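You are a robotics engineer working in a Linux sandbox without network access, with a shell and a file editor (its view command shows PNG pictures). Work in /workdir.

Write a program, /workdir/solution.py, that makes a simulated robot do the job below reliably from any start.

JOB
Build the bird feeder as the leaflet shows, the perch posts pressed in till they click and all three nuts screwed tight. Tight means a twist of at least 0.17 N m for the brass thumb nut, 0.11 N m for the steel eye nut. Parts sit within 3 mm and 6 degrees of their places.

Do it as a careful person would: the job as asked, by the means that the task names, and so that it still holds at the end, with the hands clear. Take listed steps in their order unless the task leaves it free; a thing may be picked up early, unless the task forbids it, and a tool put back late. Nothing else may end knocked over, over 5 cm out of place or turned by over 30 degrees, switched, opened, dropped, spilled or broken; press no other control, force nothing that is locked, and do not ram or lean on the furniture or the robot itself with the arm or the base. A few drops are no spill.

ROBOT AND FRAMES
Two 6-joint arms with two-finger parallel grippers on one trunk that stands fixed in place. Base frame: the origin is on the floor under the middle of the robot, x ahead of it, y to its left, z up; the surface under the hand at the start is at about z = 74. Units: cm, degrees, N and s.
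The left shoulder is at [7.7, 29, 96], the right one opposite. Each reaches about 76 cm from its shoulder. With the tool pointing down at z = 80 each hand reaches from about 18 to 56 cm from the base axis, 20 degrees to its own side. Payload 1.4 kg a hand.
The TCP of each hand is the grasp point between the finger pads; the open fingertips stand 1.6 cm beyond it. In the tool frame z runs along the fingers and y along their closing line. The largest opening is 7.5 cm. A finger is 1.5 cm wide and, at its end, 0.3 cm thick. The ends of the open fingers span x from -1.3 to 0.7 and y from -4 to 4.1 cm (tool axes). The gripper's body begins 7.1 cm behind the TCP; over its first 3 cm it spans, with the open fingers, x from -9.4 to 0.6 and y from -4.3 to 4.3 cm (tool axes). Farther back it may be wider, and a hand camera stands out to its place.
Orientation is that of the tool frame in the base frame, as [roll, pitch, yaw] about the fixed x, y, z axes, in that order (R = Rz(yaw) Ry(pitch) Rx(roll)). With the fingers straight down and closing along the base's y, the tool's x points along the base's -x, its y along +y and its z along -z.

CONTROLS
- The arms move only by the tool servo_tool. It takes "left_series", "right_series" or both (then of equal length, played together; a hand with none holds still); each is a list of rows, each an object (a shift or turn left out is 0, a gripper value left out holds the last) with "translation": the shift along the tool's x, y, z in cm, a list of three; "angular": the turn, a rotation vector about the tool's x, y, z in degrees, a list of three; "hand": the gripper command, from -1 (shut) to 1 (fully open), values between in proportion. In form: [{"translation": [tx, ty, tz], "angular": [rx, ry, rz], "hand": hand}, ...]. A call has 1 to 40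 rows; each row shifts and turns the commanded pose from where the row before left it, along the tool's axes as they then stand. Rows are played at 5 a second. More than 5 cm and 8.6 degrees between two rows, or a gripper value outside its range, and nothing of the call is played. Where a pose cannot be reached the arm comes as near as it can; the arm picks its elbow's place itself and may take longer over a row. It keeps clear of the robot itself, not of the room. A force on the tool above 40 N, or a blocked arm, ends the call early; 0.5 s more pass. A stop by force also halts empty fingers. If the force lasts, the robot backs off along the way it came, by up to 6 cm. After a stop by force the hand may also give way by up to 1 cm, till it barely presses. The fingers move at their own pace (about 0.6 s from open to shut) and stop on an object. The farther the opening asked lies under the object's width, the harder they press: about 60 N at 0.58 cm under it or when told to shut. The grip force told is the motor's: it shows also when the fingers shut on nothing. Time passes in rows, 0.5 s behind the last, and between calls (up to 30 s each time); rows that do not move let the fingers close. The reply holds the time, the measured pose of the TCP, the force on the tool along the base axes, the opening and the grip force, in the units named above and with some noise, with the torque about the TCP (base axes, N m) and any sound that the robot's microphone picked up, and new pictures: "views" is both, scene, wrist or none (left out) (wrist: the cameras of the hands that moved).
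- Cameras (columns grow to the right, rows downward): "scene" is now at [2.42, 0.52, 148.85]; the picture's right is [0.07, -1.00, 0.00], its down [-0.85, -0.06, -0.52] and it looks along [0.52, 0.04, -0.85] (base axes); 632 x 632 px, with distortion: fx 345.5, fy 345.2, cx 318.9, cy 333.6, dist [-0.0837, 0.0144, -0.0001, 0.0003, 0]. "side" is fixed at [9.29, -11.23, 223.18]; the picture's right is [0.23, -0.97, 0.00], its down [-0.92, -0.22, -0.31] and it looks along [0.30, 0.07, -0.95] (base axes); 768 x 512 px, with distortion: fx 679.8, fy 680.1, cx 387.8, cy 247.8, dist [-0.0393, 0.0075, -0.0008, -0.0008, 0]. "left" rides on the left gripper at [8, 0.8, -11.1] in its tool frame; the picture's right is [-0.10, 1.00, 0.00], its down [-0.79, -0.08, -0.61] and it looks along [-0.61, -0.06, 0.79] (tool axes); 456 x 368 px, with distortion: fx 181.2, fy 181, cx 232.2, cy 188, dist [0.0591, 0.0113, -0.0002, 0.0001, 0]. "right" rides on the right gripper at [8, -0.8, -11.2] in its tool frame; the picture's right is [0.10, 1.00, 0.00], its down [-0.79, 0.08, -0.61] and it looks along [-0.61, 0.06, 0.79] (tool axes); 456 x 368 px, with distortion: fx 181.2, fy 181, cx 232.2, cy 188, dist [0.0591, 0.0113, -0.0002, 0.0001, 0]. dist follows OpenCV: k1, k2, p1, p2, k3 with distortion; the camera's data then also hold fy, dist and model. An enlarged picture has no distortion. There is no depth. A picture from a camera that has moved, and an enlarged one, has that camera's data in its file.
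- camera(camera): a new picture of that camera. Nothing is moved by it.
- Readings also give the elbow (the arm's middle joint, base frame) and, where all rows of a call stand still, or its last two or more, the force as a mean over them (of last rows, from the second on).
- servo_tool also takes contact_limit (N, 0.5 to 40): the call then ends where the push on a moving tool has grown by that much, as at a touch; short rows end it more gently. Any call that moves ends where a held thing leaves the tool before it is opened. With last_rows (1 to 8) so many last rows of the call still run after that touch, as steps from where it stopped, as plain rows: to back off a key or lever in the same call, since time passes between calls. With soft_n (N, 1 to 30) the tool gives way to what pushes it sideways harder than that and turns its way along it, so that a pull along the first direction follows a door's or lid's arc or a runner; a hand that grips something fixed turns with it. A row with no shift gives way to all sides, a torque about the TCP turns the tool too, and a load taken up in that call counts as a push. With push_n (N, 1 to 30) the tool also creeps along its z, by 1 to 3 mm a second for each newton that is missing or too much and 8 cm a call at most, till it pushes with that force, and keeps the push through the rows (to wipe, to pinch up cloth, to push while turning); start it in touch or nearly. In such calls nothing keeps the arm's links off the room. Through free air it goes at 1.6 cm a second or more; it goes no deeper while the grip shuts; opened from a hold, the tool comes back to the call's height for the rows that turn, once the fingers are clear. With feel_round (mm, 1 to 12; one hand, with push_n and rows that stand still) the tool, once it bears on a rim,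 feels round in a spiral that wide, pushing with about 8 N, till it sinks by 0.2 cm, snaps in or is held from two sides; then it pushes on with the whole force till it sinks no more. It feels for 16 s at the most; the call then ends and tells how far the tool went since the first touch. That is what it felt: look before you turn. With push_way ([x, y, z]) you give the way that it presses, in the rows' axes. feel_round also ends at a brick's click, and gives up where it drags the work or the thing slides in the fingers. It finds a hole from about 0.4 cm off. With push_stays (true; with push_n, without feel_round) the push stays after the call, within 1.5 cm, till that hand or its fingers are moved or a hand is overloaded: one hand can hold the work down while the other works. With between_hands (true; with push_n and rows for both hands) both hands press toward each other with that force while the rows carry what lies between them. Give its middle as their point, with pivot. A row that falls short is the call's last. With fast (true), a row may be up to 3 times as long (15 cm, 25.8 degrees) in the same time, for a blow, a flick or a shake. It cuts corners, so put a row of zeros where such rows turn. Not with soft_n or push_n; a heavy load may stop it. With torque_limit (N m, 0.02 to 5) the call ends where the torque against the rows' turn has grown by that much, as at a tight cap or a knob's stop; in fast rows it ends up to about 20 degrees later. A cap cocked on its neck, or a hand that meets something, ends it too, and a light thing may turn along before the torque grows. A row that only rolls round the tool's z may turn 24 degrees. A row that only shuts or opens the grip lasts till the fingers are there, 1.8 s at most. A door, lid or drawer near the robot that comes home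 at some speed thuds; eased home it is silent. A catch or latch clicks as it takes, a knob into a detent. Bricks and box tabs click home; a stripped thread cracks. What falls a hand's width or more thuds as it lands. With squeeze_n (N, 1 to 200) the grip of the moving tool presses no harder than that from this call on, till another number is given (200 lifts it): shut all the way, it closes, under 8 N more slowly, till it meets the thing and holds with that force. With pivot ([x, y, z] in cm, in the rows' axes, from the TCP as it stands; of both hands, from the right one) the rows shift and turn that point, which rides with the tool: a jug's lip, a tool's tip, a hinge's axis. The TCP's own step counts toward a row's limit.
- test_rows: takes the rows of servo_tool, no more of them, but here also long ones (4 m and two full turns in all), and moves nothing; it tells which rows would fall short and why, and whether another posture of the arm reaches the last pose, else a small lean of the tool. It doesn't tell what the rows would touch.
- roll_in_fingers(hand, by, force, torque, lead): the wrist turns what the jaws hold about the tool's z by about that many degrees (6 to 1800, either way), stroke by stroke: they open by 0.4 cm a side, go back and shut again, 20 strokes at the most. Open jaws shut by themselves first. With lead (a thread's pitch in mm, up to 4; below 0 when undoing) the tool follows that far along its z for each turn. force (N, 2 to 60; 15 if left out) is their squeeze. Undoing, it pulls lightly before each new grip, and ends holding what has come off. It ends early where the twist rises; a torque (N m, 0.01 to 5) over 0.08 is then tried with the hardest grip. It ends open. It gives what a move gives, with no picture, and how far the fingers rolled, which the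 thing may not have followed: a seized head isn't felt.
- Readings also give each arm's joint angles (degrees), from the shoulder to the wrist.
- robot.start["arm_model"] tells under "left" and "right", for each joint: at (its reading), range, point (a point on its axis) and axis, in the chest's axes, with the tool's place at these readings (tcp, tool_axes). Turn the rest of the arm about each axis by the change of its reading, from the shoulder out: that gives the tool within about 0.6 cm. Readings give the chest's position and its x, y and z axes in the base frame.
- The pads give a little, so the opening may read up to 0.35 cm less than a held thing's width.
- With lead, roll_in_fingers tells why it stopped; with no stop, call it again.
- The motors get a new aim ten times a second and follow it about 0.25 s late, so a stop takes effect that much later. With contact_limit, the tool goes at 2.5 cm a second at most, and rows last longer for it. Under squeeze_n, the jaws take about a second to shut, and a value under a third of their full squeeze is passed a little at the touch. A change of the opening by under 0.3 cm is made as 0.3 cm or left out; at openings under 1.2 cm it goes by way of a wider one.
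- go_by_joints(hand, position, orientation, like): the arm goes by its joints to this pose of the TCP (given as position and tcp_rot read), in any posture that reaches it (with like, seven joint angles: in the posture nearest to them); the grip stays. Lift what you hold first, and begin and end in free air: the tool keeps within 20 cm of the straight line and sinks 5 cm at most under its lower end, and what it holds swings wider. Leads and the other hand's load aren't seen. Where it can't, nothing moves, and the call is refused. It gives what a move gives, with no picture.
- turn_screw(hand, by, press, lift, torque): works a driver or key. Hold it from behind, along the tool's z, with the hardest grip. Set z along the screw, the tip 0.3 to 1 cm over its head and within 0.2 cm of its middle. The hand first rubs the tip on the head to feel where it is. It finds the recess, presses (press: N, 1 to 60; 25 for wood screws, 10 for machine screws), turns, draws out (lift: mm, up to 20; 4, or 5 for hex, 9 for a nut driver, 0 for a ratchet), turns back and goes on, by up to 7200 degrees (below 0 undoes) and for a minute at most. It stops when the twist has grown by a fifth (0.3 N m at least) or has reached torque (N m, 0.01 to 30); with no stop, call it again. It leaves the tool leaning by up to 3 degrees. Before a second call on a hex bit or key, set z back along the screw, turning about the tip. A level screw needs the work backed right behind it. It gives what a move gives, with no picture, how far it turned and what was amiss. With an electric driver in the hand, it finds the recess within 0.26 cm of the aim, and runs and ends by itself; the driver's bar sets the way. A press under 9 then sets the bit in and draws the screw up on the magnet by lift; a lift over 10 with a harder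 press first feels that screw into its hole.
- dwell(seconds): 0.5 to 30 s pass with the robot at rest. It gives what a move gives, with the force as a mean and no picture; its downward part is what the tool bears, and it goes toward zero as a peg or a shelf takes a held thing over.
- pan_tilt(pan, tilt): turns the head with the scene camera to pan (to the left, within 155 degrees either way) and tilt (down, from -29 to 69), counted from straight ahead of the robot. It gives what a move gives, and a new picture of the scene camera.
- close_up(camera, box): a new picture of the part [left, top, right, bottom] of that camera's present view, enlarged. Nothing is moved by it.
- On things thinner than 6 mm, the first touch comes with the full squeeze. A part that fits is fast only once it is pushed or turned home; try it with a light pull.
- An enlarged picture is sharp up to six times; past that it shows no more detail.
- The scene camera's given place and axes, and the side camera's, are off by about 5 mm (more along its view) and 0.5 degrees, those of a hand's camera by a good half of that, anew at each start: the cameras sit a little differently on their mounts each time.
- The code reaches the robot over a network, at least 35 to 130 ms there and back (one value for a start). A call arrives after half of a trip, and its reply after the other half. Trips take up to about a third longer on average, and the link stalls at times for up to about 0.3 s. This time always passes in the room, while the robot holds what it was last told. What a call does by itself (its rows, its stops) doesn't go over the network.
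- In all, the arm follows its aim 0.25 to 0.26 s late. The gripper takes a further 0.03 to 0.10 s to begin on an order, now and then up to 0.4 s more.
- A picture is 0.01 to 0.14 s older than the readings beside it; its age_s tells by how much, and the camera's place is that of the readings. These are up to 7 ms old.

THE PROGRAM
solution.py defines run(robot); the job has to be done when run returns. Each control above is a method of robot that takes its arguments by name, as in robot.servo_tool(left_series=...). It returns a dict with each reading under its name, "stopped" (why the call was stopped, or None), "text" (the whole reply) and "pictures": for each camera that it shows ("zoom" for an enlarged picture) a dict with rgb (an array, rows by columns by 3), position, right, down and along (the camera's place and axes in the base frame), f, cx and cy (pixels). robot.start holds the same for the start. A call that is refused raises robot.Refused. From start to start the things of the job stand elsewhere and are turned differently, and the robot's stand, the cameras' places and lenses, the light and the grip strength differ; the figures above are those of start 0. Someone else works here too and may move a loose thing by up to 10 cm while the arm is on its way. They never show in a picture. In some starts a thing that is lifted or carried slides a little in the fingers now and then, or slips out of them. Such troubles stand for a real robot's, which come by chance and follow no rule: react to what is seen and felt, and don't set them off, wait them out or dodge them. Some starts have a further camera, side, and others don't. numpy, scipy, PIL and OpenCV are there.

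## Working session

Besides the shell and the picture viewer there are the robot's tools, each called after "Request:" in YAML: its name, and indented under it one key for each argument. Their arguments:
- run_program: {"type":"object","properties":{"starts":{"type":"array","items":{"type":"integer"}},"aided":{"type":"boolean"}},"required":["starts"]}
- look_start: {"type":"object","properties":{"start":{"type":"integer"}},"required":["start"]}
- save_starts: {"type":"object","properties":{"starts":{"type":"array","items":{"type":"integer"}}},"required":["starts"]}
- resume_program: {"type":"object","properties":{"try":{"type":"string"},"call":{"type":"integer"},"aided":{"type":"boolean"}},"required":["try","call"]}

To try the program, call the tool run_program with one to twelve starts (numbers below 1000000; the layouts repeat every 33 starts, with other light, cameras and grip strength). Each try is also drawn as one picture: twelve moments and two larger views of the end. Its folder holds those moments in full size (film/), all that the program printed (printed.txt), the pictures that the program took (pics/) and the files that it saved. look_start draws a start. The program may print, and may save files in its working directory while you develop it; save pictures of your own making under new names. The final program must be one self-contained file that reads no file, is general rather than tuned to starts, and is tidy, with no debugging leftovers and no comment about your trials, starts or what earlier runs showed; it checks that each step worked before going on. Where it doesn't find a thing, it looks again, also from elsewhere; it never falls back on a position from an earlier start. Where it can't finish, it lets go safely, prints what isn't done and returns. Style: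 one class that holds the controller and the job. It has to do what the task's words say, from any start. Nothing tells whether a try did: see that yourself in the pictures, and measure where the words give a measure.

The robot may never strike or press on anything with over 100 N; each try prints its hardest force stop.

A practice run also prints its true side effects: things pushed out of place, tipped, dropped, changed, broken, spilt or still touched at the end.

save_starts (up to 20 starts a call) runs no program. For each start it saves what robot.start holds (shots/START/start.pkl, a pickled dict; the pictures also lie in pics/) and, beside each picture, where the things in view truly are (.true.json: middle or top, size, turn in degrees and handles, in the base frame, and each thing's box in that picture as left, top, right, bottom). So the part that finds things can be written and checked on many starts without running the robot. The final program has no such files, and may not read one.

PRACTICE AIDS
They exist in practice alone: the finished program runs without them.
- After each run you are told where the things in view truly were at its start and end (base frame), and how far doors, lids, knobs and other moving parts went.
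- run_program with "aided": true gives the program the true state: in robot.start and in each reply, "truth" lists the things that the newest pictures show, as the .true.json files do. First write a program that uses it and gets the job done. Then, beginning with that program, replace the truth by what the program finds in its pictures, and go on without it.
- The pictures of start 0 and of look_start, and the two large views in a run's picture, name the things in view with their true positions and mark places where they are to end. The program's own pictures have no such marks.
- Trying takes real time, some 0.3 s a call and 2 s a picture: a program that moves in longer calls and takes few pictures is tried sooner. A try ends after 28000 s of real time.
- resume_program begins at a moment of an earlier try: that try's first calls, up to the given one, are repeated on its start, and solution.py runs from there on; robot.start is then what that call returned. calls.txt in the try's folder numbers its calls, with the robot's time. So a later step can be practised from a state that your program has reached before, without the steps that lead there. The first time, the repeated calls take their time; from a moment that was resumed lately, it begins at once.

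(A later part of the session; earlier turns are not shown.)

```bash
cd /workdir && wc -l src/*.py && ls tools tmp | head -120
```

```text
   190 src/00_head.py
   261 src/10_shapes.py
   111 src/15_gripper.py
   162 src/20_fit.py
   103 src/25_find.py
    96 src/27_grips.py
   317 src/30_class.py
   226 src/35_search.py
    82 src/37_watch.py
    77 src/40_plan.py
   196 src/45_choose.py
   198 src/50_move.py
   278 src/55_fit_in.py
   145 src/60_room.py
   144 src/70_job.py
  2586 total
tmp:
a.jpg
a.png
b.jpg
b.png
c.png
cal.pkl
cal.py
cal2.pkl
cal2.py
cal3.py
data1.py
det1.py
det2.py
det3.py
dry.py
far.py
fitd.py
ld.py
p1.txt
p2.txt
p_0.txt
p_4.txt
p_5.txt
p_6.txt
p_9.txt
plan1.py
plan2.py
q_05.txt
q_49.txt
s0.txt
s6.txt
sides0.png
sides1.png
sides2.png
sim.py
state0.pkl
state1.pkl
state2.pkl
state3.pkl
state4.pkl
state5.pkl
state6.pkl
state7.pkl
state8.pkl
state9.pkl
t.py
top.txt
truth20.json

tools:
build.py
last.sh
m2.py
mk.py
mont.py
pics.py
stat.py
```

```bash
cd /workdir && cat src/00_head.py src/15_gripper.py src/40_plan.py
```

```text
"""Builds the bird feeder of the leaflet with two arms.

Every part has an edge model that is fitted to enlarged pictures.  One Kalman filter joins these
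fits: it holds the poses of the parts and cameras and the errors of both arms' readings.  A planner
picks hand, grip and path for each part, and each step is checked by sight and touch.
Lengths are in cm, forces in N; angles are in degrees, but radians inside six-vectors.
"""
import collections
import contextlib
import itertools

import cv2
import numpy as np
from scipy.spatial import ConvexHull
from scipy.spatial.transform import Rotation

TABLE = 74.0
SIDE = {'left': 1, 'right': -1}
OTHER = {'left': 'right', 'right': 'left'}
JOINT_LOW = np.array([-148.0, -88, 2, -88, 2, -118])
JOINT_HIGH = np.array([173.0, 118, 175, 88, 178, 118])
UP = np.array([0.0, 0, 1])
DEG = np.pi / 180


# ---------------------------------------------------------------- poses

def unit(v):
    v = np.asarray(v, float)
    return v / (np.linalg.norm(v, axis=-1, keepdims=True) + 1e-12)


def shift(x=0.0, y=0.0, z=0.0):
    T = np.eye(4)
    T[:3, 3] = x, y, z
    return T


def turn(axis, degrees):
    """Pose, or array of poses, turned about the axis 0, 1 or 2."""
    a = np.asarray(degrees, float) * DEG
    T = np.zeros(a.shape + (4, 4))
    i, j = (axis + 1) % 3, (axis + 2) % 3
    T[..., axis, axis] = T[..., 3, 3] = 1
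    T[..., i, i] = T[..., j, j] = np.cos(a)
    T[..., j, i] = np.sin(a)
    T[..., i, j] = -np.sin(a)
    return T


def frame(R, p):
    T = np.eye(4)
    T[:3, :3], T[:3, 3] = R, p
    return T


def inv(T):
    return np.linalg.inv(T)


def apply(T, P):
    return np.asarray(P, float) @ T[:3, :3].T + T[:3, 3]


def step(d):
    """The pose that a six-vector (shift, rotation vector) stands for."""
    return frame(cv2.Rodrigues(np.array(d[3:], float))[0], d[:3])


def delta(A, B):
    """The six-vector from pose A to pose B, in A's axes."""
    D = inv(A) @ B
    return np.r_[D[:3, 3], Rotation.from_matrix(D[:3, :3]).as_rotvec()]


def apart(A, B):
    """Distance and angle between two poses."""
    d = delta(A, B)
    return np.linalg.norm(d[:3]), np.linalg.norm(d[3:]) / DEG


def adjoint(T):
    R = T[:3, :3]
    return np.block([[R, np.cross(T[:3, 3], R.T).T], [np.zeros((3, 3)), R]])


def spread(place, angle):
    """Covariance of a six-vector from its standard deviations (one or three each)."""
    return np.diag(np.r_[np.ones(3) * place, np.ones(3) * angle * DEG] ** 2)


def level_spread(T, middle, place, yaw, height=0.04, lean=0.3):
    """Covariance, in its own axes, of a thing at T that may slide and turn on a level surface."""
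    A = adjoint(frame(T[:3, :3].T, middle))
    return A @ spread((place, place, height), (lean, lean, yaw)) @ A.T


def heading(v):
    return np.arctan2(v[1], v[0]) / DEG


def tilt(T):
    return np.arccos(np.clip(T[2, 2], -1, 1)) / DEG


def straight(A, B, length=4.0, angle=7.0):
    """Poses on the straight way from A (left out) to B."""
    far, turned = apart(A, B)
    n = max(1, int(np.ceil(max(far / length, turned / angle))))
    d = delta(A, B)
    return [A @ step(d * k / n) for k in range(1, n + 1)]


def nearest_on(line, T):
    """The pose on a line of poses that is nearest to T."""
    dense = [line[0]] + [P for A, B in zip(line, line[1:]) for P in straight(A, B, 0.02, 0.3)]
    return min(dense, key=lambda P: np.linalg.norm(P[:3, 3] - T[:3, 3]) + np.linalg.norm(P[:3, :3] - T[:3, :3]))


def rows(start, way):
    """The servo's rows that lead through some poses."""
    steps = [delta(A, B) for A, B in zip([start] + list(way), way)]
    return [dict(translation=d[:3].tolist(), angular=(d[3:] / DEG).tolist()) for d in steps]


# ---------------------------------------------------------------- the arm

def links(hand, q):
    """Frames of an arm's six links and of its tool, for one set of joint angles or many."""
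    q, s = np.asarray(q, float), SIDE[hand]
    F = [shift(6, 30 * s, 96) @ turn(2, -s * q[..., 0])]
    F.append(F[-1] @ shift(2, 0, 0) @ turn(1, q[..., 1]))
    F.append(F[-1] @ shift(0, 0, 26.4) @ turn(1, q[..., 2]))
    F.append(F[-1] @ shift(-6, 0, 24.5) @ turn(1, q[..., 3]))
    F.append(F[-1] @ shift(0, 0, 7.4) @ turn(0, s * (90 - q[..., 4])))
    F.append(F[-1] @ turn(2, -s * q[..., 5]))
    F.append(F[-1] @ shift(4.39, 0, 16.63))
    return F


def joint_angles(hand, T):
    """Joint angles for one tool pose or many; nan beyond the arm's length."""
    s = SIDE[hand]
    wrist = (T @ [-4.39, 0, -16.63, 1])[..., :3] - [6, 30 * s, 96]
    swing = np.arctan2(wrist[..., 1], wrist[..., 0])
    local = turn(2, -swing / DEG) @ T
    pitch = (np.arctan2(local[..., 0, 2], local[..., 2, 2]) + 1) % (2 * np.pi) - 1
    side = np.arcsin(np.clip(-local[..., 1, 2], -1, 1))
    out = np.hypot(wrist[..., 0], wrist[..., 1]) - 2 - 7.4 * np.sin(pitch)
    high = wrist[..., 2] - 7.4 * np.cos(pitch)
    upper, fore = 26.4, np.hypot(24.5, 6)
    cosine = (out ** 2 + high ** 2 - upper ** 2 - fore ** 2) / (2 * upper * fore)
    bend = np.arccos(np.where(np.abs(cosine) <= 1, cosine, np.nan))
    shoulder = np.arctan2(out, high) - np.arctan2(fore * np.sin(bend), upper + fore * np.cos(bend))
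    elbow = bend + np.arctan2(6, 24.5)
    rest = turn(0, -side / DEG) @ turn(1, -pitch / DEG) @ local
    roll = np.arctan2(rest[..., 1, 0], rest[..., 0, 0])
    return np.stack([-s * swing, shoulder, elbow, pitch - shoulder - elbow,
                     np.pi / 2 - s * side, -s * roll], -1) / DEG


def joint_room(q):
    """Degrees left to the nearest joint stop or to the stretched elbow; negative beyond them."""
    low = np.maximum(JOINT_LOW, [-148, -88, 22, -88, 15, -118])
    high = np.minimum(JOINT_HIGH, [173, 118, 165, 88, 165, 118])
    return np.nan_to_num(np.minimum(q - low, high - q).min(-1), nan=-99)


def wrist_reach(q):
    """How far the wrist lies out from the shoulder's upright axis."""
    upper, fore, hand = (np.cumsum(q[..., 1:4], -1) * DEG).T
    return 2 + 26.4 * np.sin(upper) + 24.5 * np.sin(fore) - 6 * np.cos(fore) + 7.4 * np.sin(hand)


def joint_twists(hand, F):
    """What one degree of each joint does, as columns of six-vectors in the base frame."""
    s = SIDE[hand]
    axes = [-s * F[0][:3, 2], F[1][:3, 1], F[2][:3, 1], F[3][:3, 1], -s * F[4][:3, 0], -s * F[5][:3, 2]]
    return np.array([np.r_[np.cross(f[:3, 3], a), a] for f, a in zip(F, axes)]).T * DEG


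def joint_loads(hand, F):
    """Torque of the arm's own weight on each joint, N m."""
    twists, load = joint_twists(hand, F) / DEG, np.zeros(6)
    for link, middle, mass in ((1, (0, 0, 13), 1.3), (2, (-4, 0, 12), 0.9), (3, (0, 0, 5), 0.45),
                               (4, (0, 0, 2), 0.4), (5, (0, 0, 6), 0.7)):
        weight = -0.0981 * mass * UP
        load[:link + 1] += (np.r_[weight, np.cross(apply(F[link], middle), weight)] @ twists)[:link + 1]
    return load


# The finger's section, from its tip up: z, the x of its slanted edge, and its thickness.
FINGER = np.array([(1.6, -0.8, 0.29), (0.0, -2.0, 0.58), (-1.05, -2.9, 0.76), (-4.3, -5.8, 2.17), (-6.3, -7.0, 2.7)])
FINGER_FRONT = 0.6
SIGHT = unit([-8, 0, 12])   # from the hand's camera to the fingertips
FINGER_CORNERS = np.array([(x, y, z) for z, back, thick in FINGER for x in (FINGER_FRONT, back) for y in (0, thick)])
FINGER_SOLIDS = {s: np.array([hull(np.array([(x, s * y, z) for z, back, thick in FINGER[k:k + 3]
                                             for x in (FINGER_FRONT, back) for y in (0, thick)])) for k in (0, 2)])
                 for s in (1, -1)}


def fingers_shape(width=7.5):
    """The outline of the fingers as the hand's camera sees it."""
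    edges = []
    for s in (1, -1):
        pad = np.array([(0.5, 0, 1.6), (-0.75, 0, 1.55), (-3.28, 0, -2)]) + [0, s * width / 2, 0]
        back = np.array([(0.6, 0.29, 1.5), (0.57, 0.76, -1.05), (0.53, 2.17, -4.3)]) * [1, s, 1] + [0, s * width / 2, 0]
        for k in (0, 1):
            edges += line(pad[k], pad[k + 1], (0, -s, 0), (-k, 0.3 * s, 1), 0.15)
            edges += line(back[k], back[k + 1], (1, 0, 0), (-1, 0.3 * s, 0), 0.2)
        edges += line((0.6, s * (width / 2 + 0.06), 1.6), (0.6, s * (width / 2 + 0.22), 1.6), (1, 0, 0), UP, 0.04)
    return make_shape(edges, [box((-9.4, 0.6), (-4.3, 4.3), (-8.7, -7.1))])


def gripper_solids(width):
    """Fingers and their carriage in the tool frame, for what they hide."""
    reach = max(4.4, width / 2 + 2.7)
    return np.concatenate([moved_solids(shift(0, s * width / 2, 0), FINGER_SOLIDS[s]) for s in (1, -1)]
                          + [[hull(box((-9.4, 0.7), (-reach, reach), (-8.8, -6.1)))]])


def finger_balls():
    """Both shut fingers as balls (x, y, z, radius) in the tool frame."""
    balls = []
    for z in (1.45, 0.9, 0.3, -0.4, -1.2, -2.1, -3.1, -4.2, -5.3):
        back, thick = (np.interp(-z, -FINGER[:, 0], FINGER[:, k]) for k in (1, 2))
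        r = thick / 2
        for x in np.linspace(FINGER_FRONT - r, back + r, 3 + (z < 0) + (z < -1)):
            balls += [(x, s * r, z, r) for s in (1, -1)]
    return np.array(balls)


FINGER_BALLS = finger_balls()
CARRIAGE_BALLS = np.array([(x, y, -7.4, 1.2) for x in np.linspace(-8.3, -0.5, 6) for y in np.linspace(-3.2, 3.2, 6)])
MOTOR_BALLS = {hand: np.array([(-4.4, 0, z, 3.0) for z in (-10.5, -12.5, -14.5)] + [(-7.5, y, -10.0, 1.3) for y in (-0.7, 0.7)]
                              + [(x, s * 0.065 * (x + 4.4), -12.3, 0.55) for x in np.arange(-1, 8, 0.9)]
                              + [(8.65, s * 0.85, -11.9, 1.55)]) for hand, s in SIDE.items()}


def carried(T, balls, sideways=None):
    """Where some balls are at each of many poses, perhaps shifted along the poses' y."""
    P = balls[:, :3] @ T[:, :3, :3].transpose(0, 2, 1) + T[:, None, :3, 3]
    return P if sideways is None else P + sideways[..., None] * T[:, None, :3, 1]


ARM_BALLS = {2: np.array([(0, 0, 0, 5.0)] + [(-6, 0, z, 4.2) for z in (5, 10, 15, 20)]),
             3: np.array([(0, 0, 0, 4.6), (-3.5, 0, 3, 3.8), (-5.5, 0, 7.4, 3.8), (-2, 0, 7.4, 3.8), (0.5, 0, 7.4, 3.4)]),
             1: np.array([(0, 0, z, 4.6) for z in (15, 20)])}

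ARM_SOLIDS = {1: np.array([hull(box((-5, 5), (-5.5, 5.5), (-5, 32)))]),
              2: np.array([hull(box((-10.5, 4), (-5, 5), (-5, 29)))]),
              3: np.array([hull(box((-9.5, 4.5), (-4.5, 4.5), (-4.5, 11.5)))]),
              6: np.array([hull(box((-8.8, -1), (-3.4, 3.4), (-15, -8))), hull(box((-1, 10.3), (-2.2, 2.2), (-13.6, -10.3)))])}
PLATE = box((-20, 16.2), (-45, 45), (79.5, 86.2))    # the arms' mounting plate
PLATE_SOLID = np.array([hull(PLATE)])

ROBOT_BOXES = [PLATE + [0.6, 0, 0], box((-20, 6), (-9, 9), (86, 160))] + [box((0, 12), (24 * s, 36 * s), (86, 101)) for s in (1, -1)]
ROBOT_BOXES += [box((-50, 120), (68 * s, 90 * s), (0, 200)) for s in (1, -1)]    # the arms stay over the table
ARM_BOXES = [(1, box((-5, 5), (-5.5, 5.5), (-5, 32))), (2, box((-10.5, 4), (-5, 5), (-5, 29))),
             (3, box((-9.5, 4.5), (-4.5, 4.5), (-4.5, 11.5))), (6, box((-9.5, 10.3), (-6.5, 6.5), (-15, 1.6)))]
SWEEP = np.array([0.8, 0.8, 0.6, 0.4, 0.3, 0.2])   # cm that a degree of each joint moves the hand, at most


def gaps(P, radii, obstacles):
    """For each row of ball centres, the least gap (up to 3 cm) to the table and to some obstacles."""
    least = np.minimum((P[..., 2] - radii).min(1) - TABLE, 3)
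    low, high = (P - radii[:, None]).min(1) - 3, (P + radii[:, None]).max(1) + 3
    for a, b, planes in obstacles:
        rows = np.flatnonzero((low < b).all(1) & (high > a).all(1))
        if len(rows):
            near = np.maximum(a - P[rows], P[rows] - b).max(2) - radii
            i, j = np.nonzero(near < least[rows, None])
            depth = (P[rows[i], j] @ planes[:, :3].T + planes[:, 3]).max(1) - radii[j]
            np.minimum.at(least, rows[i], np.maximum(depth, near[i, j]))
    return least


def gaps_between(outlines, other, ways=np.zeros((1, 2))):
    """The gaps in plan between convex outlines and another one; the outlines may be swept along some ways."""
    D = circle(1, corners=360).T
    return ((other @ D).min(0) - (outlines @ D).max(-2) - np.maximum(ways @ D, 0)).max(-1)


def branch(node):
    while node:
        yield node[0]
        node = node[1]


def shortened(path, is_free, rng):
    """Cuts corners off a path wherever the cut is free."""
    for _ in range(14):
        if len(path) > 2:
            i, j = sorted(rng.choice(len(path) - 1, 2, replace=False))
            a, b = (path[k] + (path[k + 1] - path[k]) * rng.random() for k in (i, j))
            if is_free(a, b):
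                path = path[:i + 1] + [a, b] + path[j + 1:]
    for i in range(len(path) - 2, 0, -1):
        if is_free(path[i - 1], path[i + 1]):
            del path[i]
    return path

    # ------------------------------------------------------------ keeping clear

    def obstacles(self, skip=(), arm=None):
        """Convex solids in the room, each with the low and high corner of a box round it."""
        found = [(corners.min(0), corners.max(0), hull(corners)) for corners in ROBOT_BOXES]
        for name in self.things:
            if name not in skip:
                found += self.solids_at(name, self.pose(name))
        for k, corners in ARM_BOXES if arm else []:
            F = self.true_links(arm)[k]
            found.append((apply(F, corners).min(0) - 1, apply(F, corners).max(0) + 1, moved_solids(F, hull(corners), 1)))
        return found

    def solids_at(self, name, T):
        corners = apply(T, self.shape(name)['bounds'])
        return list(zip(corners.min(1), corners.max(1), moved_solids(T, self.shape(name)['solids'])))

    def clearances(self, hand, T, width, obstacles, load=None):
        """The least gaps, up to 3 cm, at many tool poses: of the fingers with their load (points in the
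        tool frame), and of the rest of the arm."""
        base = self.value[hand + ' base']
        F = [base @ f for f in links(hand, np.nan_to_num(joint_angles(hand, inv(base) @ T)))]
        half = np.reshape(width, (-1, 1)) / 2
        fingers = carried(T, FINGER_BALLS, half * np.sign(FINGER_BALLS[:, 1]))
        near = gaps(fingers, FINGER_BALLS[:, 3], obstacles)
        if load is not None:
            near = np.minimum(near, gaps(carried(T, load), np.zeros(len(load)), obstacles))
        body = [carried(T, CARRIAGE_BALLS, np.maximum(half - 1.6, 0) * CARRIAGE_BALLS[:, 1] / 3.2), carried(T, MOTOR_BALLS[hand])]
        P = np.concatenate(body + [carried(F[k], B) for k, B in ARM_BALLS.items()], 1)
        radii = np.concatenate([CARRIAGE_BALLS, MOTOR_BALLS[hand], *ARM_BALLS.values()])[:, 3]
        count = len(CARRIAGE_BALLS) + len(MOTOR_BALLS[hand])
        own = (P[:, :count] - F[1][:, None, :3, 3]) @ F[1][:, :3, :3]
        own[..., 2] -= np.clip(own[..., 2], 0, 26.4)
        to_upper_arm = (np.linalg.norm(own, axis=2) - radii[:count]).min(1) - 5.4
        return near, np.minimum(gaps(P, radii, obstacles), to_upper_arm)

    def tools_at(self, hand, Q):
        """True tool poses for many sets of readings, with the present sag."""
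        return self.value[hand + ' base'] @ links(hand, Q + self.joint_errors(hand, self.angles[hand]))[-1]

    def route(self, hand, start, goal, width, obstacles, load=None, margin=1.5):
        """Joint readings to pass on a free way between two postures, or None."""
        def gap(Q):
            return np.minimum(*self.clearances(hand, self.tools_at(hand, Q), width, obstacles, load))

        ends = np.array([start, goal])
        tight, places = gap(ends), self.tools_at(hand, ends)[:, :3, 3]

        def free_part(a, b):
            """How far along the way from a to b it is free."""
            Q = np.linspace(a, b, 2 + int(np.abs((b - a) * SWEEP).sum() / 1.5))
            away = np.linalg.norm(self.tools_at(hand, Q)[:, None, :3, 3] - places, axis=2)
            needed = np.minimum(margin, (tight - 0.15 + 0.15 * away).min(1))
            cramped = (joint_room(Q) < min(2, joint_room(ends).min() - 0.1)) | (wrist_reach(Q) < min(12, wrist_reach(ends).min() - 0.1))
            blocked = np.flatnonzero(cramped | (gap(Q) < needed))
            return 1.0 if not len(blocked) else max(0, blocked[0] - 2) / (len(Q) - 1)

        if free_part(start, goal) == 1:
            return [goal]
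        trees = [[(start, None)], [(goal, None)]]
        for k in range(300):
            aim = start + (goal - start) * self.rng.random() + self.rng.normal(0, 8 + k / 4, 6) * [1, 1, 1, 1, 0.7, 1]
            aim += [0, -12, -4, 8, 0, 0]
            tips = []
            for tree in trees[::1 if k % 2 else -1]:
                near = min(tree, key=lambda node: np.abs((node[0] - aim) * SWEEP).sum())
                part = free_part(near[0], aim)
                if part == 0:
                    break
                aim = near[0] + part * (aim - near[0])
                tree.append((aim, near))
                tips.append(tree[-1])
            if len(tips) == 2 and part == 1:
                first, second = (list(branch(tip)) for tip in tips[::1 if k % 2 else -1])
                return shortened(first[::-1] + second[1:], lambda a, b: free_part(a, b) == 1, self.rng)[1:]
        return None
```

```bash
cd /workdir && cat src/27_grips.py src/30_class.py
```

```text
# ---------------------------------------------------------------- grips and places

def along(offsets, z, width, penalty):
    return [((u * s, 0, z), 1, width, penalty * u) for u in offsets for s in ((1, -1) if u else (1,))]


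# Where each kind may be pinched: point, closing axis, width, and how much worse that is than the best.
GRIPS = dict(pan=along((0, 2, 3.5, 4.7), 1.45, 3.96, 0.1) + [((u, 0, 1.3), 0, 0.15, 1.6) for u in (5.63, -5.63)]
             + [((0, v, 1.3), 1, 0.15, 2.0) for v in (1.91, -1.91)],
             wedge=along((0, 2, 3.5, 4.7), 1.35, 3.94, 0.12),
             post=[((0, 0, z), 0, 1.59, 0) for z in (1.75, 2.1)] + [((0, 0, 2.03), 2, 4.05, 0.6)],
             rail=along((0, 2.5, 5), 0.6, 1.8, 0.15), cup=[((0, 0, 2.35), 0, 4.82, 0)],
             roof=along((0, 2, 4.5), 5.15, 2.4, 0.5), bar=along((0, 2.5, 4.5), 0.5, 1.98, 0.15),
             end=[((0, 0, 11.3), 0, 1.79, 0)] + [((0, y, 10), 0, 1.79, 0.2) for y in (2.6, -2.6)],
             pane=along((0, 2.5, 4.5), 6.8, 0.3, 0.12), thumb=[((0, 0, 0.95), 0, 2.46, 0)],
             eye=[((0, 0, 3.2), 1, 0.66, 0), ((0, 0, 2.69), 0, 3.22, 0.3), ((0, 0, 0.6), 0, 2.0, 0.5), ((0, 0, 2.15), 2, 4.3, 1.5)],
             holder=along((0, 2, 4), 0.8, 3.4, 0.1), rack=[((u, 0, 1.3), 0, 0.86, 0) for u in (12.03, -12.03)],
             floor=[((0, v, 1.35), 1, 2.48, 0) for v in (8.26, -8.26)] + [((u, 0, 1.35), 0, 1.05, 0) for u in (14.48, -14.48)])
HOLLOW = dict(floor=0.97, rack=0.6)    # how high the bottoms of their recesses are
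# For turning a nut: the fingers' opening, the height of their pinch, and the twist (N m) to end with.
WRENCH = dict(thumb=(3.3, 1.1, 0.26), eye=(4.3, 2.8, 0.19))
PITCH = 0.1

# Points of the pads (x, z) that may take the pinch, the best first, and what each costs.
PAD = np.array([(-0.1, 0.2), (-0.1, 0.5), (-0.1, 0.8), (0.2, 0.8), (-0.5, 0.8), (-0.1, 1.05), (0.2, 1.05), (-0.45, 1.05),
                (-0.1, 1.25), (0.25, 1.25), (-0.45, 1.25), (0.35, 1.38)])
PAD_COST = 0.8 * PAD[:, 1] + 0.5 * np.abs(PAD[:, 0] + 0.1) + 3 * np.maximum(PAD[:, 1] - 1.1, 0)


def fitting(poses, keep_above, rises, x=0.0, y=0.0):
    return Fitting(poses, keep_above, rises, np.unique([(x, y, 0), (-x, -y, 0)], axis=0))


# For each kind, in the leaflet's order: its places on the floor, the height on the part that fingers must stay above there,
# the heights above the place at which it meets a hole, rod or groove, and its points that meet them.
Fitting = collections.namedtuple('Fitting', 'poses keep_above rises feet')
PLACES = dict(wedge=fitting([shift(0, 0, 0.97)], 0.8, [0.73], 5.7),
              pan=fitting([shift(0, v, 0.97) for v in (4.9, -4.9)], 0.8, [0.73], 5.7),
              post=fitting([shift(u, v, 0.97) for u in (10, -10) for v in (8.2, -8.2)], 0.78, [0.73]),
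              rail=fitting([shift(0, v, 3.74) for v in (8.2, -8.2)], 0, [1.28], 10),
              cup=fitting([shift(u, 0, 0.97) for u in (11.8, -11.8)], 0.8, [0.73]),
              end=fitting([turn(2, a) @ shift(-7.4, 0, 0.97) for a in (0, 180)], 1.4, [15.93, 0.73], 0, 4.4),
              pane=fitting([shift(0, v, 3.97) for v in (3.39, -3.39)], 1.4, [8.0], 6.9),
              roof=fitting([shift(0, 0, 9.77)], 4.45, [3.43], 7.4), bar=fitting([shift(0, 0, 15.27)], 0, [1.63], 7.4),
              thumb=fitting([shift(u, 0, 16.06) for u in (7.4, -7.4)], 0.3, [0.84]), eye=fitting([shift(0, 0, 16.06)], 0, [0.8]))


def alike(name):
    """The turns that leave a thing looking the same."""
    return turn(2, np.arange(0, 360, 15 if kind(name) in ROUND else SHAPES[kind(name)]['headings']))


def grasps(name, planes):
    """Tool poses in a part's frame, each as deep as some planes (normal, height) under the fingers allow;
    with their widths and costs."""
    found = []
    for point, axis, width, cost in GRIPS[kind(name)]:
        y, z = np.eye(3)[axis], -np.eye(3)[2 if axis < 2 else 0]
        sides = turn(0, [0, 180]) if axis == 2 else alike(name) if kind(name) in ROUND else turn(2, [0, 180])
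        G = (shift(*point) @ sides @ frame(np.c_[np.cross(y, z), y, z], np.zeros(3)))[:, None] @ turn(1, np.arange(0, 360, 5))
        G = G.reshape(-1, 1, 4, 4) @ np.array([shift(-x, 0, -z) for x, z in PAD])
        fine = np.ones(G.shape[:2], bool)
        for normal, height in planes:
            lowest = (carried(G.reshape(-1, 4, 4), FINGER_CORNERS * [1, 0, 1]) @ normal).min(1).reshape(fine.shape)
            fine &= (lowest > height + 0.13) & (G[..., :3, 2] @ normal < -0.4) & (np.abs(G[..., :3, 1] @ normal) < 0.13)
        costs = np.where(fine, cost + PAD_COST, np.inf)
        found += [(g[c.argmin()], width, c.min()) for g, c in zip(G, costs) if c.min() < np.inf]
    return [np.array(column) for column in zip(*found)] or [np.zeros((0, 4, 4)), np.zeros(0), np.zeros(0)]


def slanted(T, widths, pinch_height, skews, tips):
    """Tool poses turned about the vertical and tipped sideways against their grasps, which a light part
    follows as the fingers shut; with the openings that they need and their costs."""
    skew, tip = (a.ravel() for a in np.meshgrid(skews, tips))
    facing = turn(2, heading(T[:, :3, 1].T) - 90)
    facing[:, :3, 3] = carried(T, np.array([[0, 0, 1.0]]))[:, 0]
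    S = facing[:, None] @ turn(2, skew) @ turn(0, tip) @ (inv(facing) @ T)[:, None]
    a, b = np.abs(skew) * DEG, np.abs(tip) * DEG
    openings = np.minimum(widths[:, None] / np.cos(a) / np.cos(b) + 2.0 * np.tan(a) + 1.1, 7.5)
    lowest = (S[..., 2, :3] @ (FINGER_CORNERS * [1, 0, 1]).T).min(-1) + S[..., 2, 3]
    rise = np.maximum(TABLE + 0.12 - lowest + np.abs(S[..., 2, 1]) * (openings / 2 + 0.3), 0) * (b > 0)
    S[..., 2, 3] += rise
    catches = (b == 0) | (lowest + rise < pinch_height - 0.15)
    return S, openings, np.where(catches, 3.5 * a + 8 * b + (a + b > 0), np.inf)


def run_lengths(fine):
    """For each entry along the last axis, how many entries in a row are true from it backward, round the end."""
    return np.cumprod([np.roll(fine, k, -1) for k in range(fine.shape[-1])], 0).sum(0)


def ground_under(T, height=TABLE):
    """A level plane of the room as (normal, height) in the frame of a thing at T."""
    return T[2, :3], height - T[2, 3]

PARK = np.array([-120.0, 0, 125, 50, 90, 0])
AREA = box((16, 92), (-58, 58), (TABLE, TABLE + 8))
THINGS = ['floor', 'leaflet', 'roof', 'end 1', 'rack', 'end 2', 'pane 1', 'pane 2', 'holder', 'rail 1', 'rail 2', 'wedge',
          'cup 1', 'cup 2', 'post 1', 'post 2', 'post 3', 'post 4', 'thumb 1', 'thumb 2', 'pan 1', 'pan 2', 'bar', 'eye']
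SQUEEZE = dict(cup=15, pan=30, post=50, thumb=40, eye=40)
MATES = dict(rail='post', end='rod', pane='end', roof='rod', bar='rod', thumb='rod', eye='bar')
FASTENED = ('post',) + NUTS
STANDS = dict(end='rack', pane='rack', post='holder')
SLOTS = dict(end=[turn(2, a) @ shift(-10.6, 0, 0.6) for a in (0, 180)], pane=[shift(0, y, 0.6) for y in (2.8, -2.8)],
             post=[shift(x, 0, 0.6) for x in (-6.3, -2.1, 2.1, 6.3)])


class Trouble(Exception):
    """A step did not work."""


class FeederBuilder:
    """The controller of the two arms and the job."""

    def __init__(self, robot):
        self.robot = robot
        self.rng = np.random.default_rng(0)
        self.reply = robot.start
        self.lens = dict(robot.start['pictures'])
        self.reading = {h: self.tool_reading(h) for h in SIDE}
        self.command = dict(self.reading)
        self.angles = {h: joint_angles(h, self.reading[h]) for h in SIDE}
        self.width = {h: self.reply[h + '_width'] for h in SIDE}
        self.mount = {h: inv(self.reading[h]) @ camera_pose(self.lens[h]) for h in SIDE}
        self.value, self.parent, self.index, self.cov = {}, {}, {}, np.zeros((0, 0))
        self.things, self.table_tone, self.table = [], {}, None
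        self.seat, self.fast, self.home = {}, set(), {}    # fitted parts, fastened ones, stands' own places
        self.pinch, self.adrift, self.clicks, self.setbacks = {}, set(), 0, 0
        self.start_filter()

    def note(self, *words):
        """A hook for progress reports."""

    # ------------------------------------------------------------ the filter
    # Each entry is a pose relative to its parent (a thing, a hand or the room), except the joints'
    # errors.  A hand's true pose is base * arm(readings + errors) * local, where `local` takes up
    # what the arm's model leaves unexplained near the present posture.

    def start_filter(self):
        self.enter('scene', camera_pose(self.lens['scene']), spread((0.5, 0.5, 0.9), 0.5))
        for h, s in SIDE.items():
            at_shoulder = adjoint(shift(6, 30 * s, 96))
            self.enter(h + ' base', np.eye(4), at_shoulder @ spread(1.5, 0.7) @ at_shoulder.T)
            self.enter(h + ' joints', np.array([0, 0, -1.0, 0, 0, 0, 0, 0, 0.3, 0.6, 0.9, 0]),
                       np.diag([0.7, 0.8, 1.2, 3.5, 2.5, 2.5, 0.01, 0.06, 0.2, 0.4, 0.8, 0.5]) ** 2)
            self.enter(h + ' local', np.eye(4), spread(0.1, 0.15))
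            self.enter(h + ' eye', self.mount[h], spread(0.35, 0.3), h)
            now = self.angles[h]
            self.angles[h] = joint_angles(h, shift(35, 20 * s, 88) @ turn(1, 180))
            tool = self.pose(h)
            self.update(self.rates(h, None)[:3], delta(tool, links(h, self.angles[h])[-1])[:3], 0.7 ** 2 * np.eye(3))
            self.angles[h] = now

    def enter(self, name, value, cov, parent=None):
        """Sets an entry anew, with no tie to the others."""
        if name not in self.index:
            self.index[name] = slice(len(self.cov), len(self.cov) + len(cov))
            self.cov = np.pad(self.cov, (0, len(cov)))
        i = self.index[name]
        self.cov[i, :] = self.cov[:, i] = 0
        self.cov[i, i] = cov
        self.value[name], self.parent[name] = value, parent

    def attach(self, name, parent):
        """From now on a thing moves with this parent."""
        change = np.eye(len(self.cov))
        change[self.index[name]] = self.rates(name, parent)
        self.cov = change @ self.cov @ change.T
        self.value[name], self.parent[name] = inv(self.pose(parent)) @ self.pose(name), parent

    def loosen(self, name, cov):
        self.cov[self.index[name], self.index[name]] += cov

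    def joint_errors(self, hand, q):
        errors = self.value[hand + ' joints']
        return errors[:6] + errors[6:] * joint_loads(hand, links(hand, q))

    def pose(self, name):
        """The true pose of a thing, camera or hand in the room."""
        if name is None:
            return np.eye(4)
        if name in SIDE:
            return self.true_tool(name, self.angles[name])
        return self.pose(self.parent[name]) @ self.value[name]

    def true_tool(self, hand, q):
        return self.value[hand + ' base'] @ links(hand, q + self.joint_errors(hand, q))[-1] @ self.value[hand + ' local']

    def angles_for(self, hand, T):
        """The joint readings at which the tool truly is at T (one pose, or many with the present sag)."""
        q = joint_angles(hand, inv(self.value[hand + ' base']) @ T @ inv(self.value[hand + ' local']))
        rough = q - self.joint_errors(hand, self.angles[hand])
        return q - self.joint_errors(hand, rough) if q.ndim == 1 else rough

    def twists(self, name):
        A = np.zeros((6, len(self.cov)))
        while name is not None and name not in SIDE:
            A[:, self.index[name]] = adjoint(self.pose(name))
            name = self.parent[name]
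        if name is not None:
            q, base = self.angles[name], adjoint(self.value[name + ' base'])
            J = base @ joint_twists(name, links(name, q + self.joint_errors(name, q)))
            A[:, self.index[name + ' base']] = base
            A[:, self.index[name + ' joints']] = np.c_[J, J * joint_loads(name, links(name, q))]
            A[:, self.index[name + ' local']] = adjoint(self.pose(name))
        return A

    def rates(self, name, seen_from):
        """How a thing's pose relative to another changes with the filter's entries."""
        return adjoint(inv(self.pose(name))) @ (self.twists(name) - self.twists(seen_from))

    def doubt(self, name, seen_from):
        A = self.rates(name, seen_from)
        return A @ self.cov @ A.T

    def update(self, A, miss, noise, rounds=1, relinearise=None):
        before, change = dict(self.value), np.zeros(len(self.cov))
        for k in range(rounds):
            if k:
                A, miss = relinearise()
            gain = np.linalg.solve(A @ self.cov @ A.T + noise, A @ self.cov).T
            change = gain @ (miss + A @ change)
            for name, i in self.index.items():
                self.value[name] = before[name] + change[i] if before[name].ndim == 1 else before[name] @ step(change[i])
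        keep = np.eye(len(self.cov)) - gain @ A
        self.cov = keep @ self.cov @ keep.T + gain @ noise @ gain.T

    def measure(self, name, seen_from, T, noise):
        """Tells the filter that a thing's pose relative to another is T."""
        def linearise():
            return self.rates(name, seen_from), delta(inv(self.pose(seen_from)) @ self.pose(name), T)
        A, miss = linearise()
        self.update(A, miss, noise, 3 if np.linalg.norm(miss[3:]) > DEG else 1, linearise)

    def tool_reading(self, hand):
        R = Rotation.from_euler('xyz', self.reply[hand + '_tcp_rot'], degrees=True).as_matrix()
        return frame(R, self.reply[hand + '_position'])

    def arm_is_at(self, hand, reading):
        """Takes in a new reading; the farther the arm went, the less its local error still holds."""
        q = joint_angles(hand, reading)
        if np.isnan(q).any():
            q = np.delete(self.reply[hand + '_joint angles'], 2)
        went = np.linalg.norm(q - self.angles[hand])
        self.reading[hand], self.angles[hand] = reading, q
        if went > 0.3:
            name, keep = hand + ' local', np.exp(-0.01 - went / 120 - (went / 60) ** 2)
            i = self.index[name]
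            self.cov[i, :] *= keep
            self.cov[:, i] *= keep
            self.loosen(name, (1 - keep ** 2) * spread(0.1, 0.15))
            self.value[name] = step(keep * delta(np.eye(4), self.value[name]))

    # ------------------------------------------------------------ looking

    def eye(self, camera):
        return camera if camera == 'scene' else camera + ' eye'

    def shape(self, name):
        return fingers_shape(self.width[name]) if name in SIDE else SHAPES[kind(name)]

    def zoom(self, camera, points, margin=1.0):
        """An enlarged picture of some points of the room, or None if they are out of view."""
        lens = self.lens[camera]
        size = np.array(lens['rgb'].shape[1::-1])
        P = apply(inv(self.pose(self.eye(camera))), points)
        P = P[P[:, 2] > 2]
        if not len(P):
            return None
        uv = pixels(lens, P)
        pad = margin * lens['f'] / P[:, 2].min()
        low, high = np.clip(uv.min(0) - pad, 0, size), np.clip(uv.max(0) + pad, 0, size)
        if (high - low).min() < 4:
            return None
        half = np.maximum((high - low) / 2, size / 12)
        middle = np.clip((low + high) / 2, half, size - half)
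        corners = [int(round(v)) for v in np.r_[middle - half, middle + half]]
        picture = self.ask('close_up', camera=camera, box=corners)['pictures']['zoom']
        picture['camera'] = camera
        if camera in SIDE:
            self.arm_is_at(camera, camera_pose(picture) @ inv(self.mount[camera]))
        return picture

    def screens(self, picture, name):
        """The solids, in the camera's frame, that may hide a thing in a picture."""
        camera = picture['camera']
        view = inv(self.pose(self.eye(camera)))
        size = np.array(picture['rgb'].shape[1::-1])
        solids = [NOTHING]
        for other in self.things:
            if other != name:
                T, shape = view @ self.pose(other), self.shape(other)
                uv = pixels(picture, apply(T, shape['corners']))
                if (uv.max(0) > 0).all() and (uv.min(0) < size).all():
                    solids.append(moved_solids(T, shape['solids'], 0.12 if other in self.seat else 0.0))
        for h in SIDE:
            if h != name:
                solids.append(moved_solids(view @ self.pose(h), gripper_solids(self.width[h]), 0.1 if h == camera else 0.5))
            if h != camera:
                solids.append(moved_solids(view, self.arm_solids(h)))
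        return np.concatenate(solids + [moved_solids(view, PLATE_SOLID)])

    def arm_solids(self, hand):
        F = self.true_links(hand)
        return np.concatenate([moved_solids(F[k], S) for k, S in ARM_SOLIDS.items()])

    def true_links(self, hand):
        q = self.angles[hand]
        return [self.value[hand + ' base'] @ F for F in links(hand, q + self.joint_errors(hand, q))[:-1]] + [self.pose(hand)]

    def fit(self, picture, name, T=None, extra=0.0):
        """Fits a thing near where it is expected, or near the pose T; `extra` widens the search."""
        eye, shape = self.eye(picture['camera']), self.shape(name)
        if T is None:
            T, cov = self.pose(name), self.doubt(name, eye)
        else:
            A = adjoint(inv(T)) @ self.twists(eye)
            cov = A @ self.cov @ A.T
        T = inv(self.pose(eye)) @ T
        found = fit_pose(picture, shape, T, 2 * cov + spread(0.03, 0.1) + extra, self.screens(picture, name), self.rng)
        found['moved'] = np.linalg.norm(apply(found['pose'], shape['middle']) - apply(T, shape['middle']))
        found['colour'] = found['part'] = 0.0
        if found['score']:
            found['part'] = found['count'] / len(visible_edges(endless(picture), shape, found['pose'], NOTHING)[0])
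            inside = sample(tones(picture), found['inside'][None])[0] - self.table_tone[picture['camera']]
            found['colour'] = likeness(inside, shape['colour']).mean() if shape['colour'] else 1.0
        return found

    def accept(self, picture, name, found):
        info, pull = found['info'].copy(), found['pull'].copy()
        if kind(name) in ROUND:
            info[5, :] = info[:, 5] = pull[5] = 0
        noise = np.linalg.inv(info + np.linalg.inv(spread(20, 90)))
        self.measure(name, self.eye(picture['camera']), found['pose'] @ step(noise @ pull), noise + spread(0.01, 0.03))

    # ------------------------------------------------------------ moving

    def ask(self, tool, **arguments):
        try:
            reply = getattr(self.robot, tool)(**arguments)
        except self.robot.Refused as refusal:
            raise Trouble(f'the robot refused a call: {refusal}') from refusal
        self.clicks += any(said.startswith('heard') and 'snap' in said for said in reply['text'].splitlines())
        return reply

    def call(self, tool, **arguments):
        self.reply = self.ask(tool, **arguments)
        for h in SIDE:
            if h + '_position' in self.reply:
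                self.arm_is_at(h, self.tool_reading(h))
                self.width[h] = self.reply[h + '_width']
        return self.reply

    def play(self, ways, opening=None, **options):
        """Plays commanded poses, a list for each hand; gives why it stopped, or None."""
        count = max(len(way) for way in ways.values())
        for first in range(0, count, 40):
            series, lines = {}, {}
            for h, way in ways.items():
                lines[h] = [self.command[h]] + (list(way) + [way[-1]] * count)[first:min(first + 40, count)]
                series[h + '_series'] = rows(lines[h][0], lines[h][1:])
                if opening is not None:
                    series[h + '_series'][0]['hand'] = float(np.clip(opening / 3.75 - 1, -1, 1))
            reply = self.call('servo_tool', **series, **options)
            trouble = reply['stopped'] or ('out of reach' in reply['text'] and 'out of reach')
            for h, line in lines.items():
                if not trouble:
                    self.command[h] = line[-1]
                elif 'lies on the row' in reply['text']:
                    self.command[h] = nearest_on(line, self.reading[h])
                else:
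                    self.command[h] = self.reading[h]
            if trouble:
                self.adrift.update(ways)
                return trouble
            if any(self.has_slipped(h) for h in ways):
                raise Trouble('a part slipped out of the fingers')
        return None

    def held(self, hand):
        return next((n for n in self.things if self.parent[n] == hand), None)

    def has_slipped(self, hand):
        return self.held(hand) is not None and self.width[hand] < min(0.4 * self.pinch[hand], 0.5)

    def joint_way(self, hand, waypoints, length=4.7, angle=8.2):
        """Commanded poses through some sets of joint readings, as few as the rows' limits allow."""
        last, q = self.command[hand], joint_angles(hand, self.command[hand])
        q = self.angles[hand] if np.isnan(q).any() else q
        dense = []
        for goal in waypoints:
            dense += list(np.linspace(q, goal, 2 + int(3 * np.abs(goal - q).max()))[1:])
            q = goal
        poses, way = links(hand, np.array(dense))[-1], []
        for T, following in zip(poses[:-1], poses[1:]):
            turned = np.arccos(np.clip((np.sum(last[:3, :3] * following[:3, :3]) - 1) / 2, -1, 1)) / DEG
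            if np.linalg.norm(following[:3, 3] - last[:3, 3]) > length or turned > angle:
                way.append(T)
                last = T
        return way + [poses[-1]]

    def commanded(self, hand, T):
        q = self.angles_for(hand, T)
        if np.isnan(q).any():
            raise Trouble(f'the {hand} arm is too short for a pose')
        return links(hand, q)[-1]

    def glide(self, hand, T, length=3.0, angle=6.0, **options):
        """Takes the tool straight to the true pose T."""
        return self.play({hand: straight(self.command[hand], self.commanded(hand, T), length, angle)}, **options)
```

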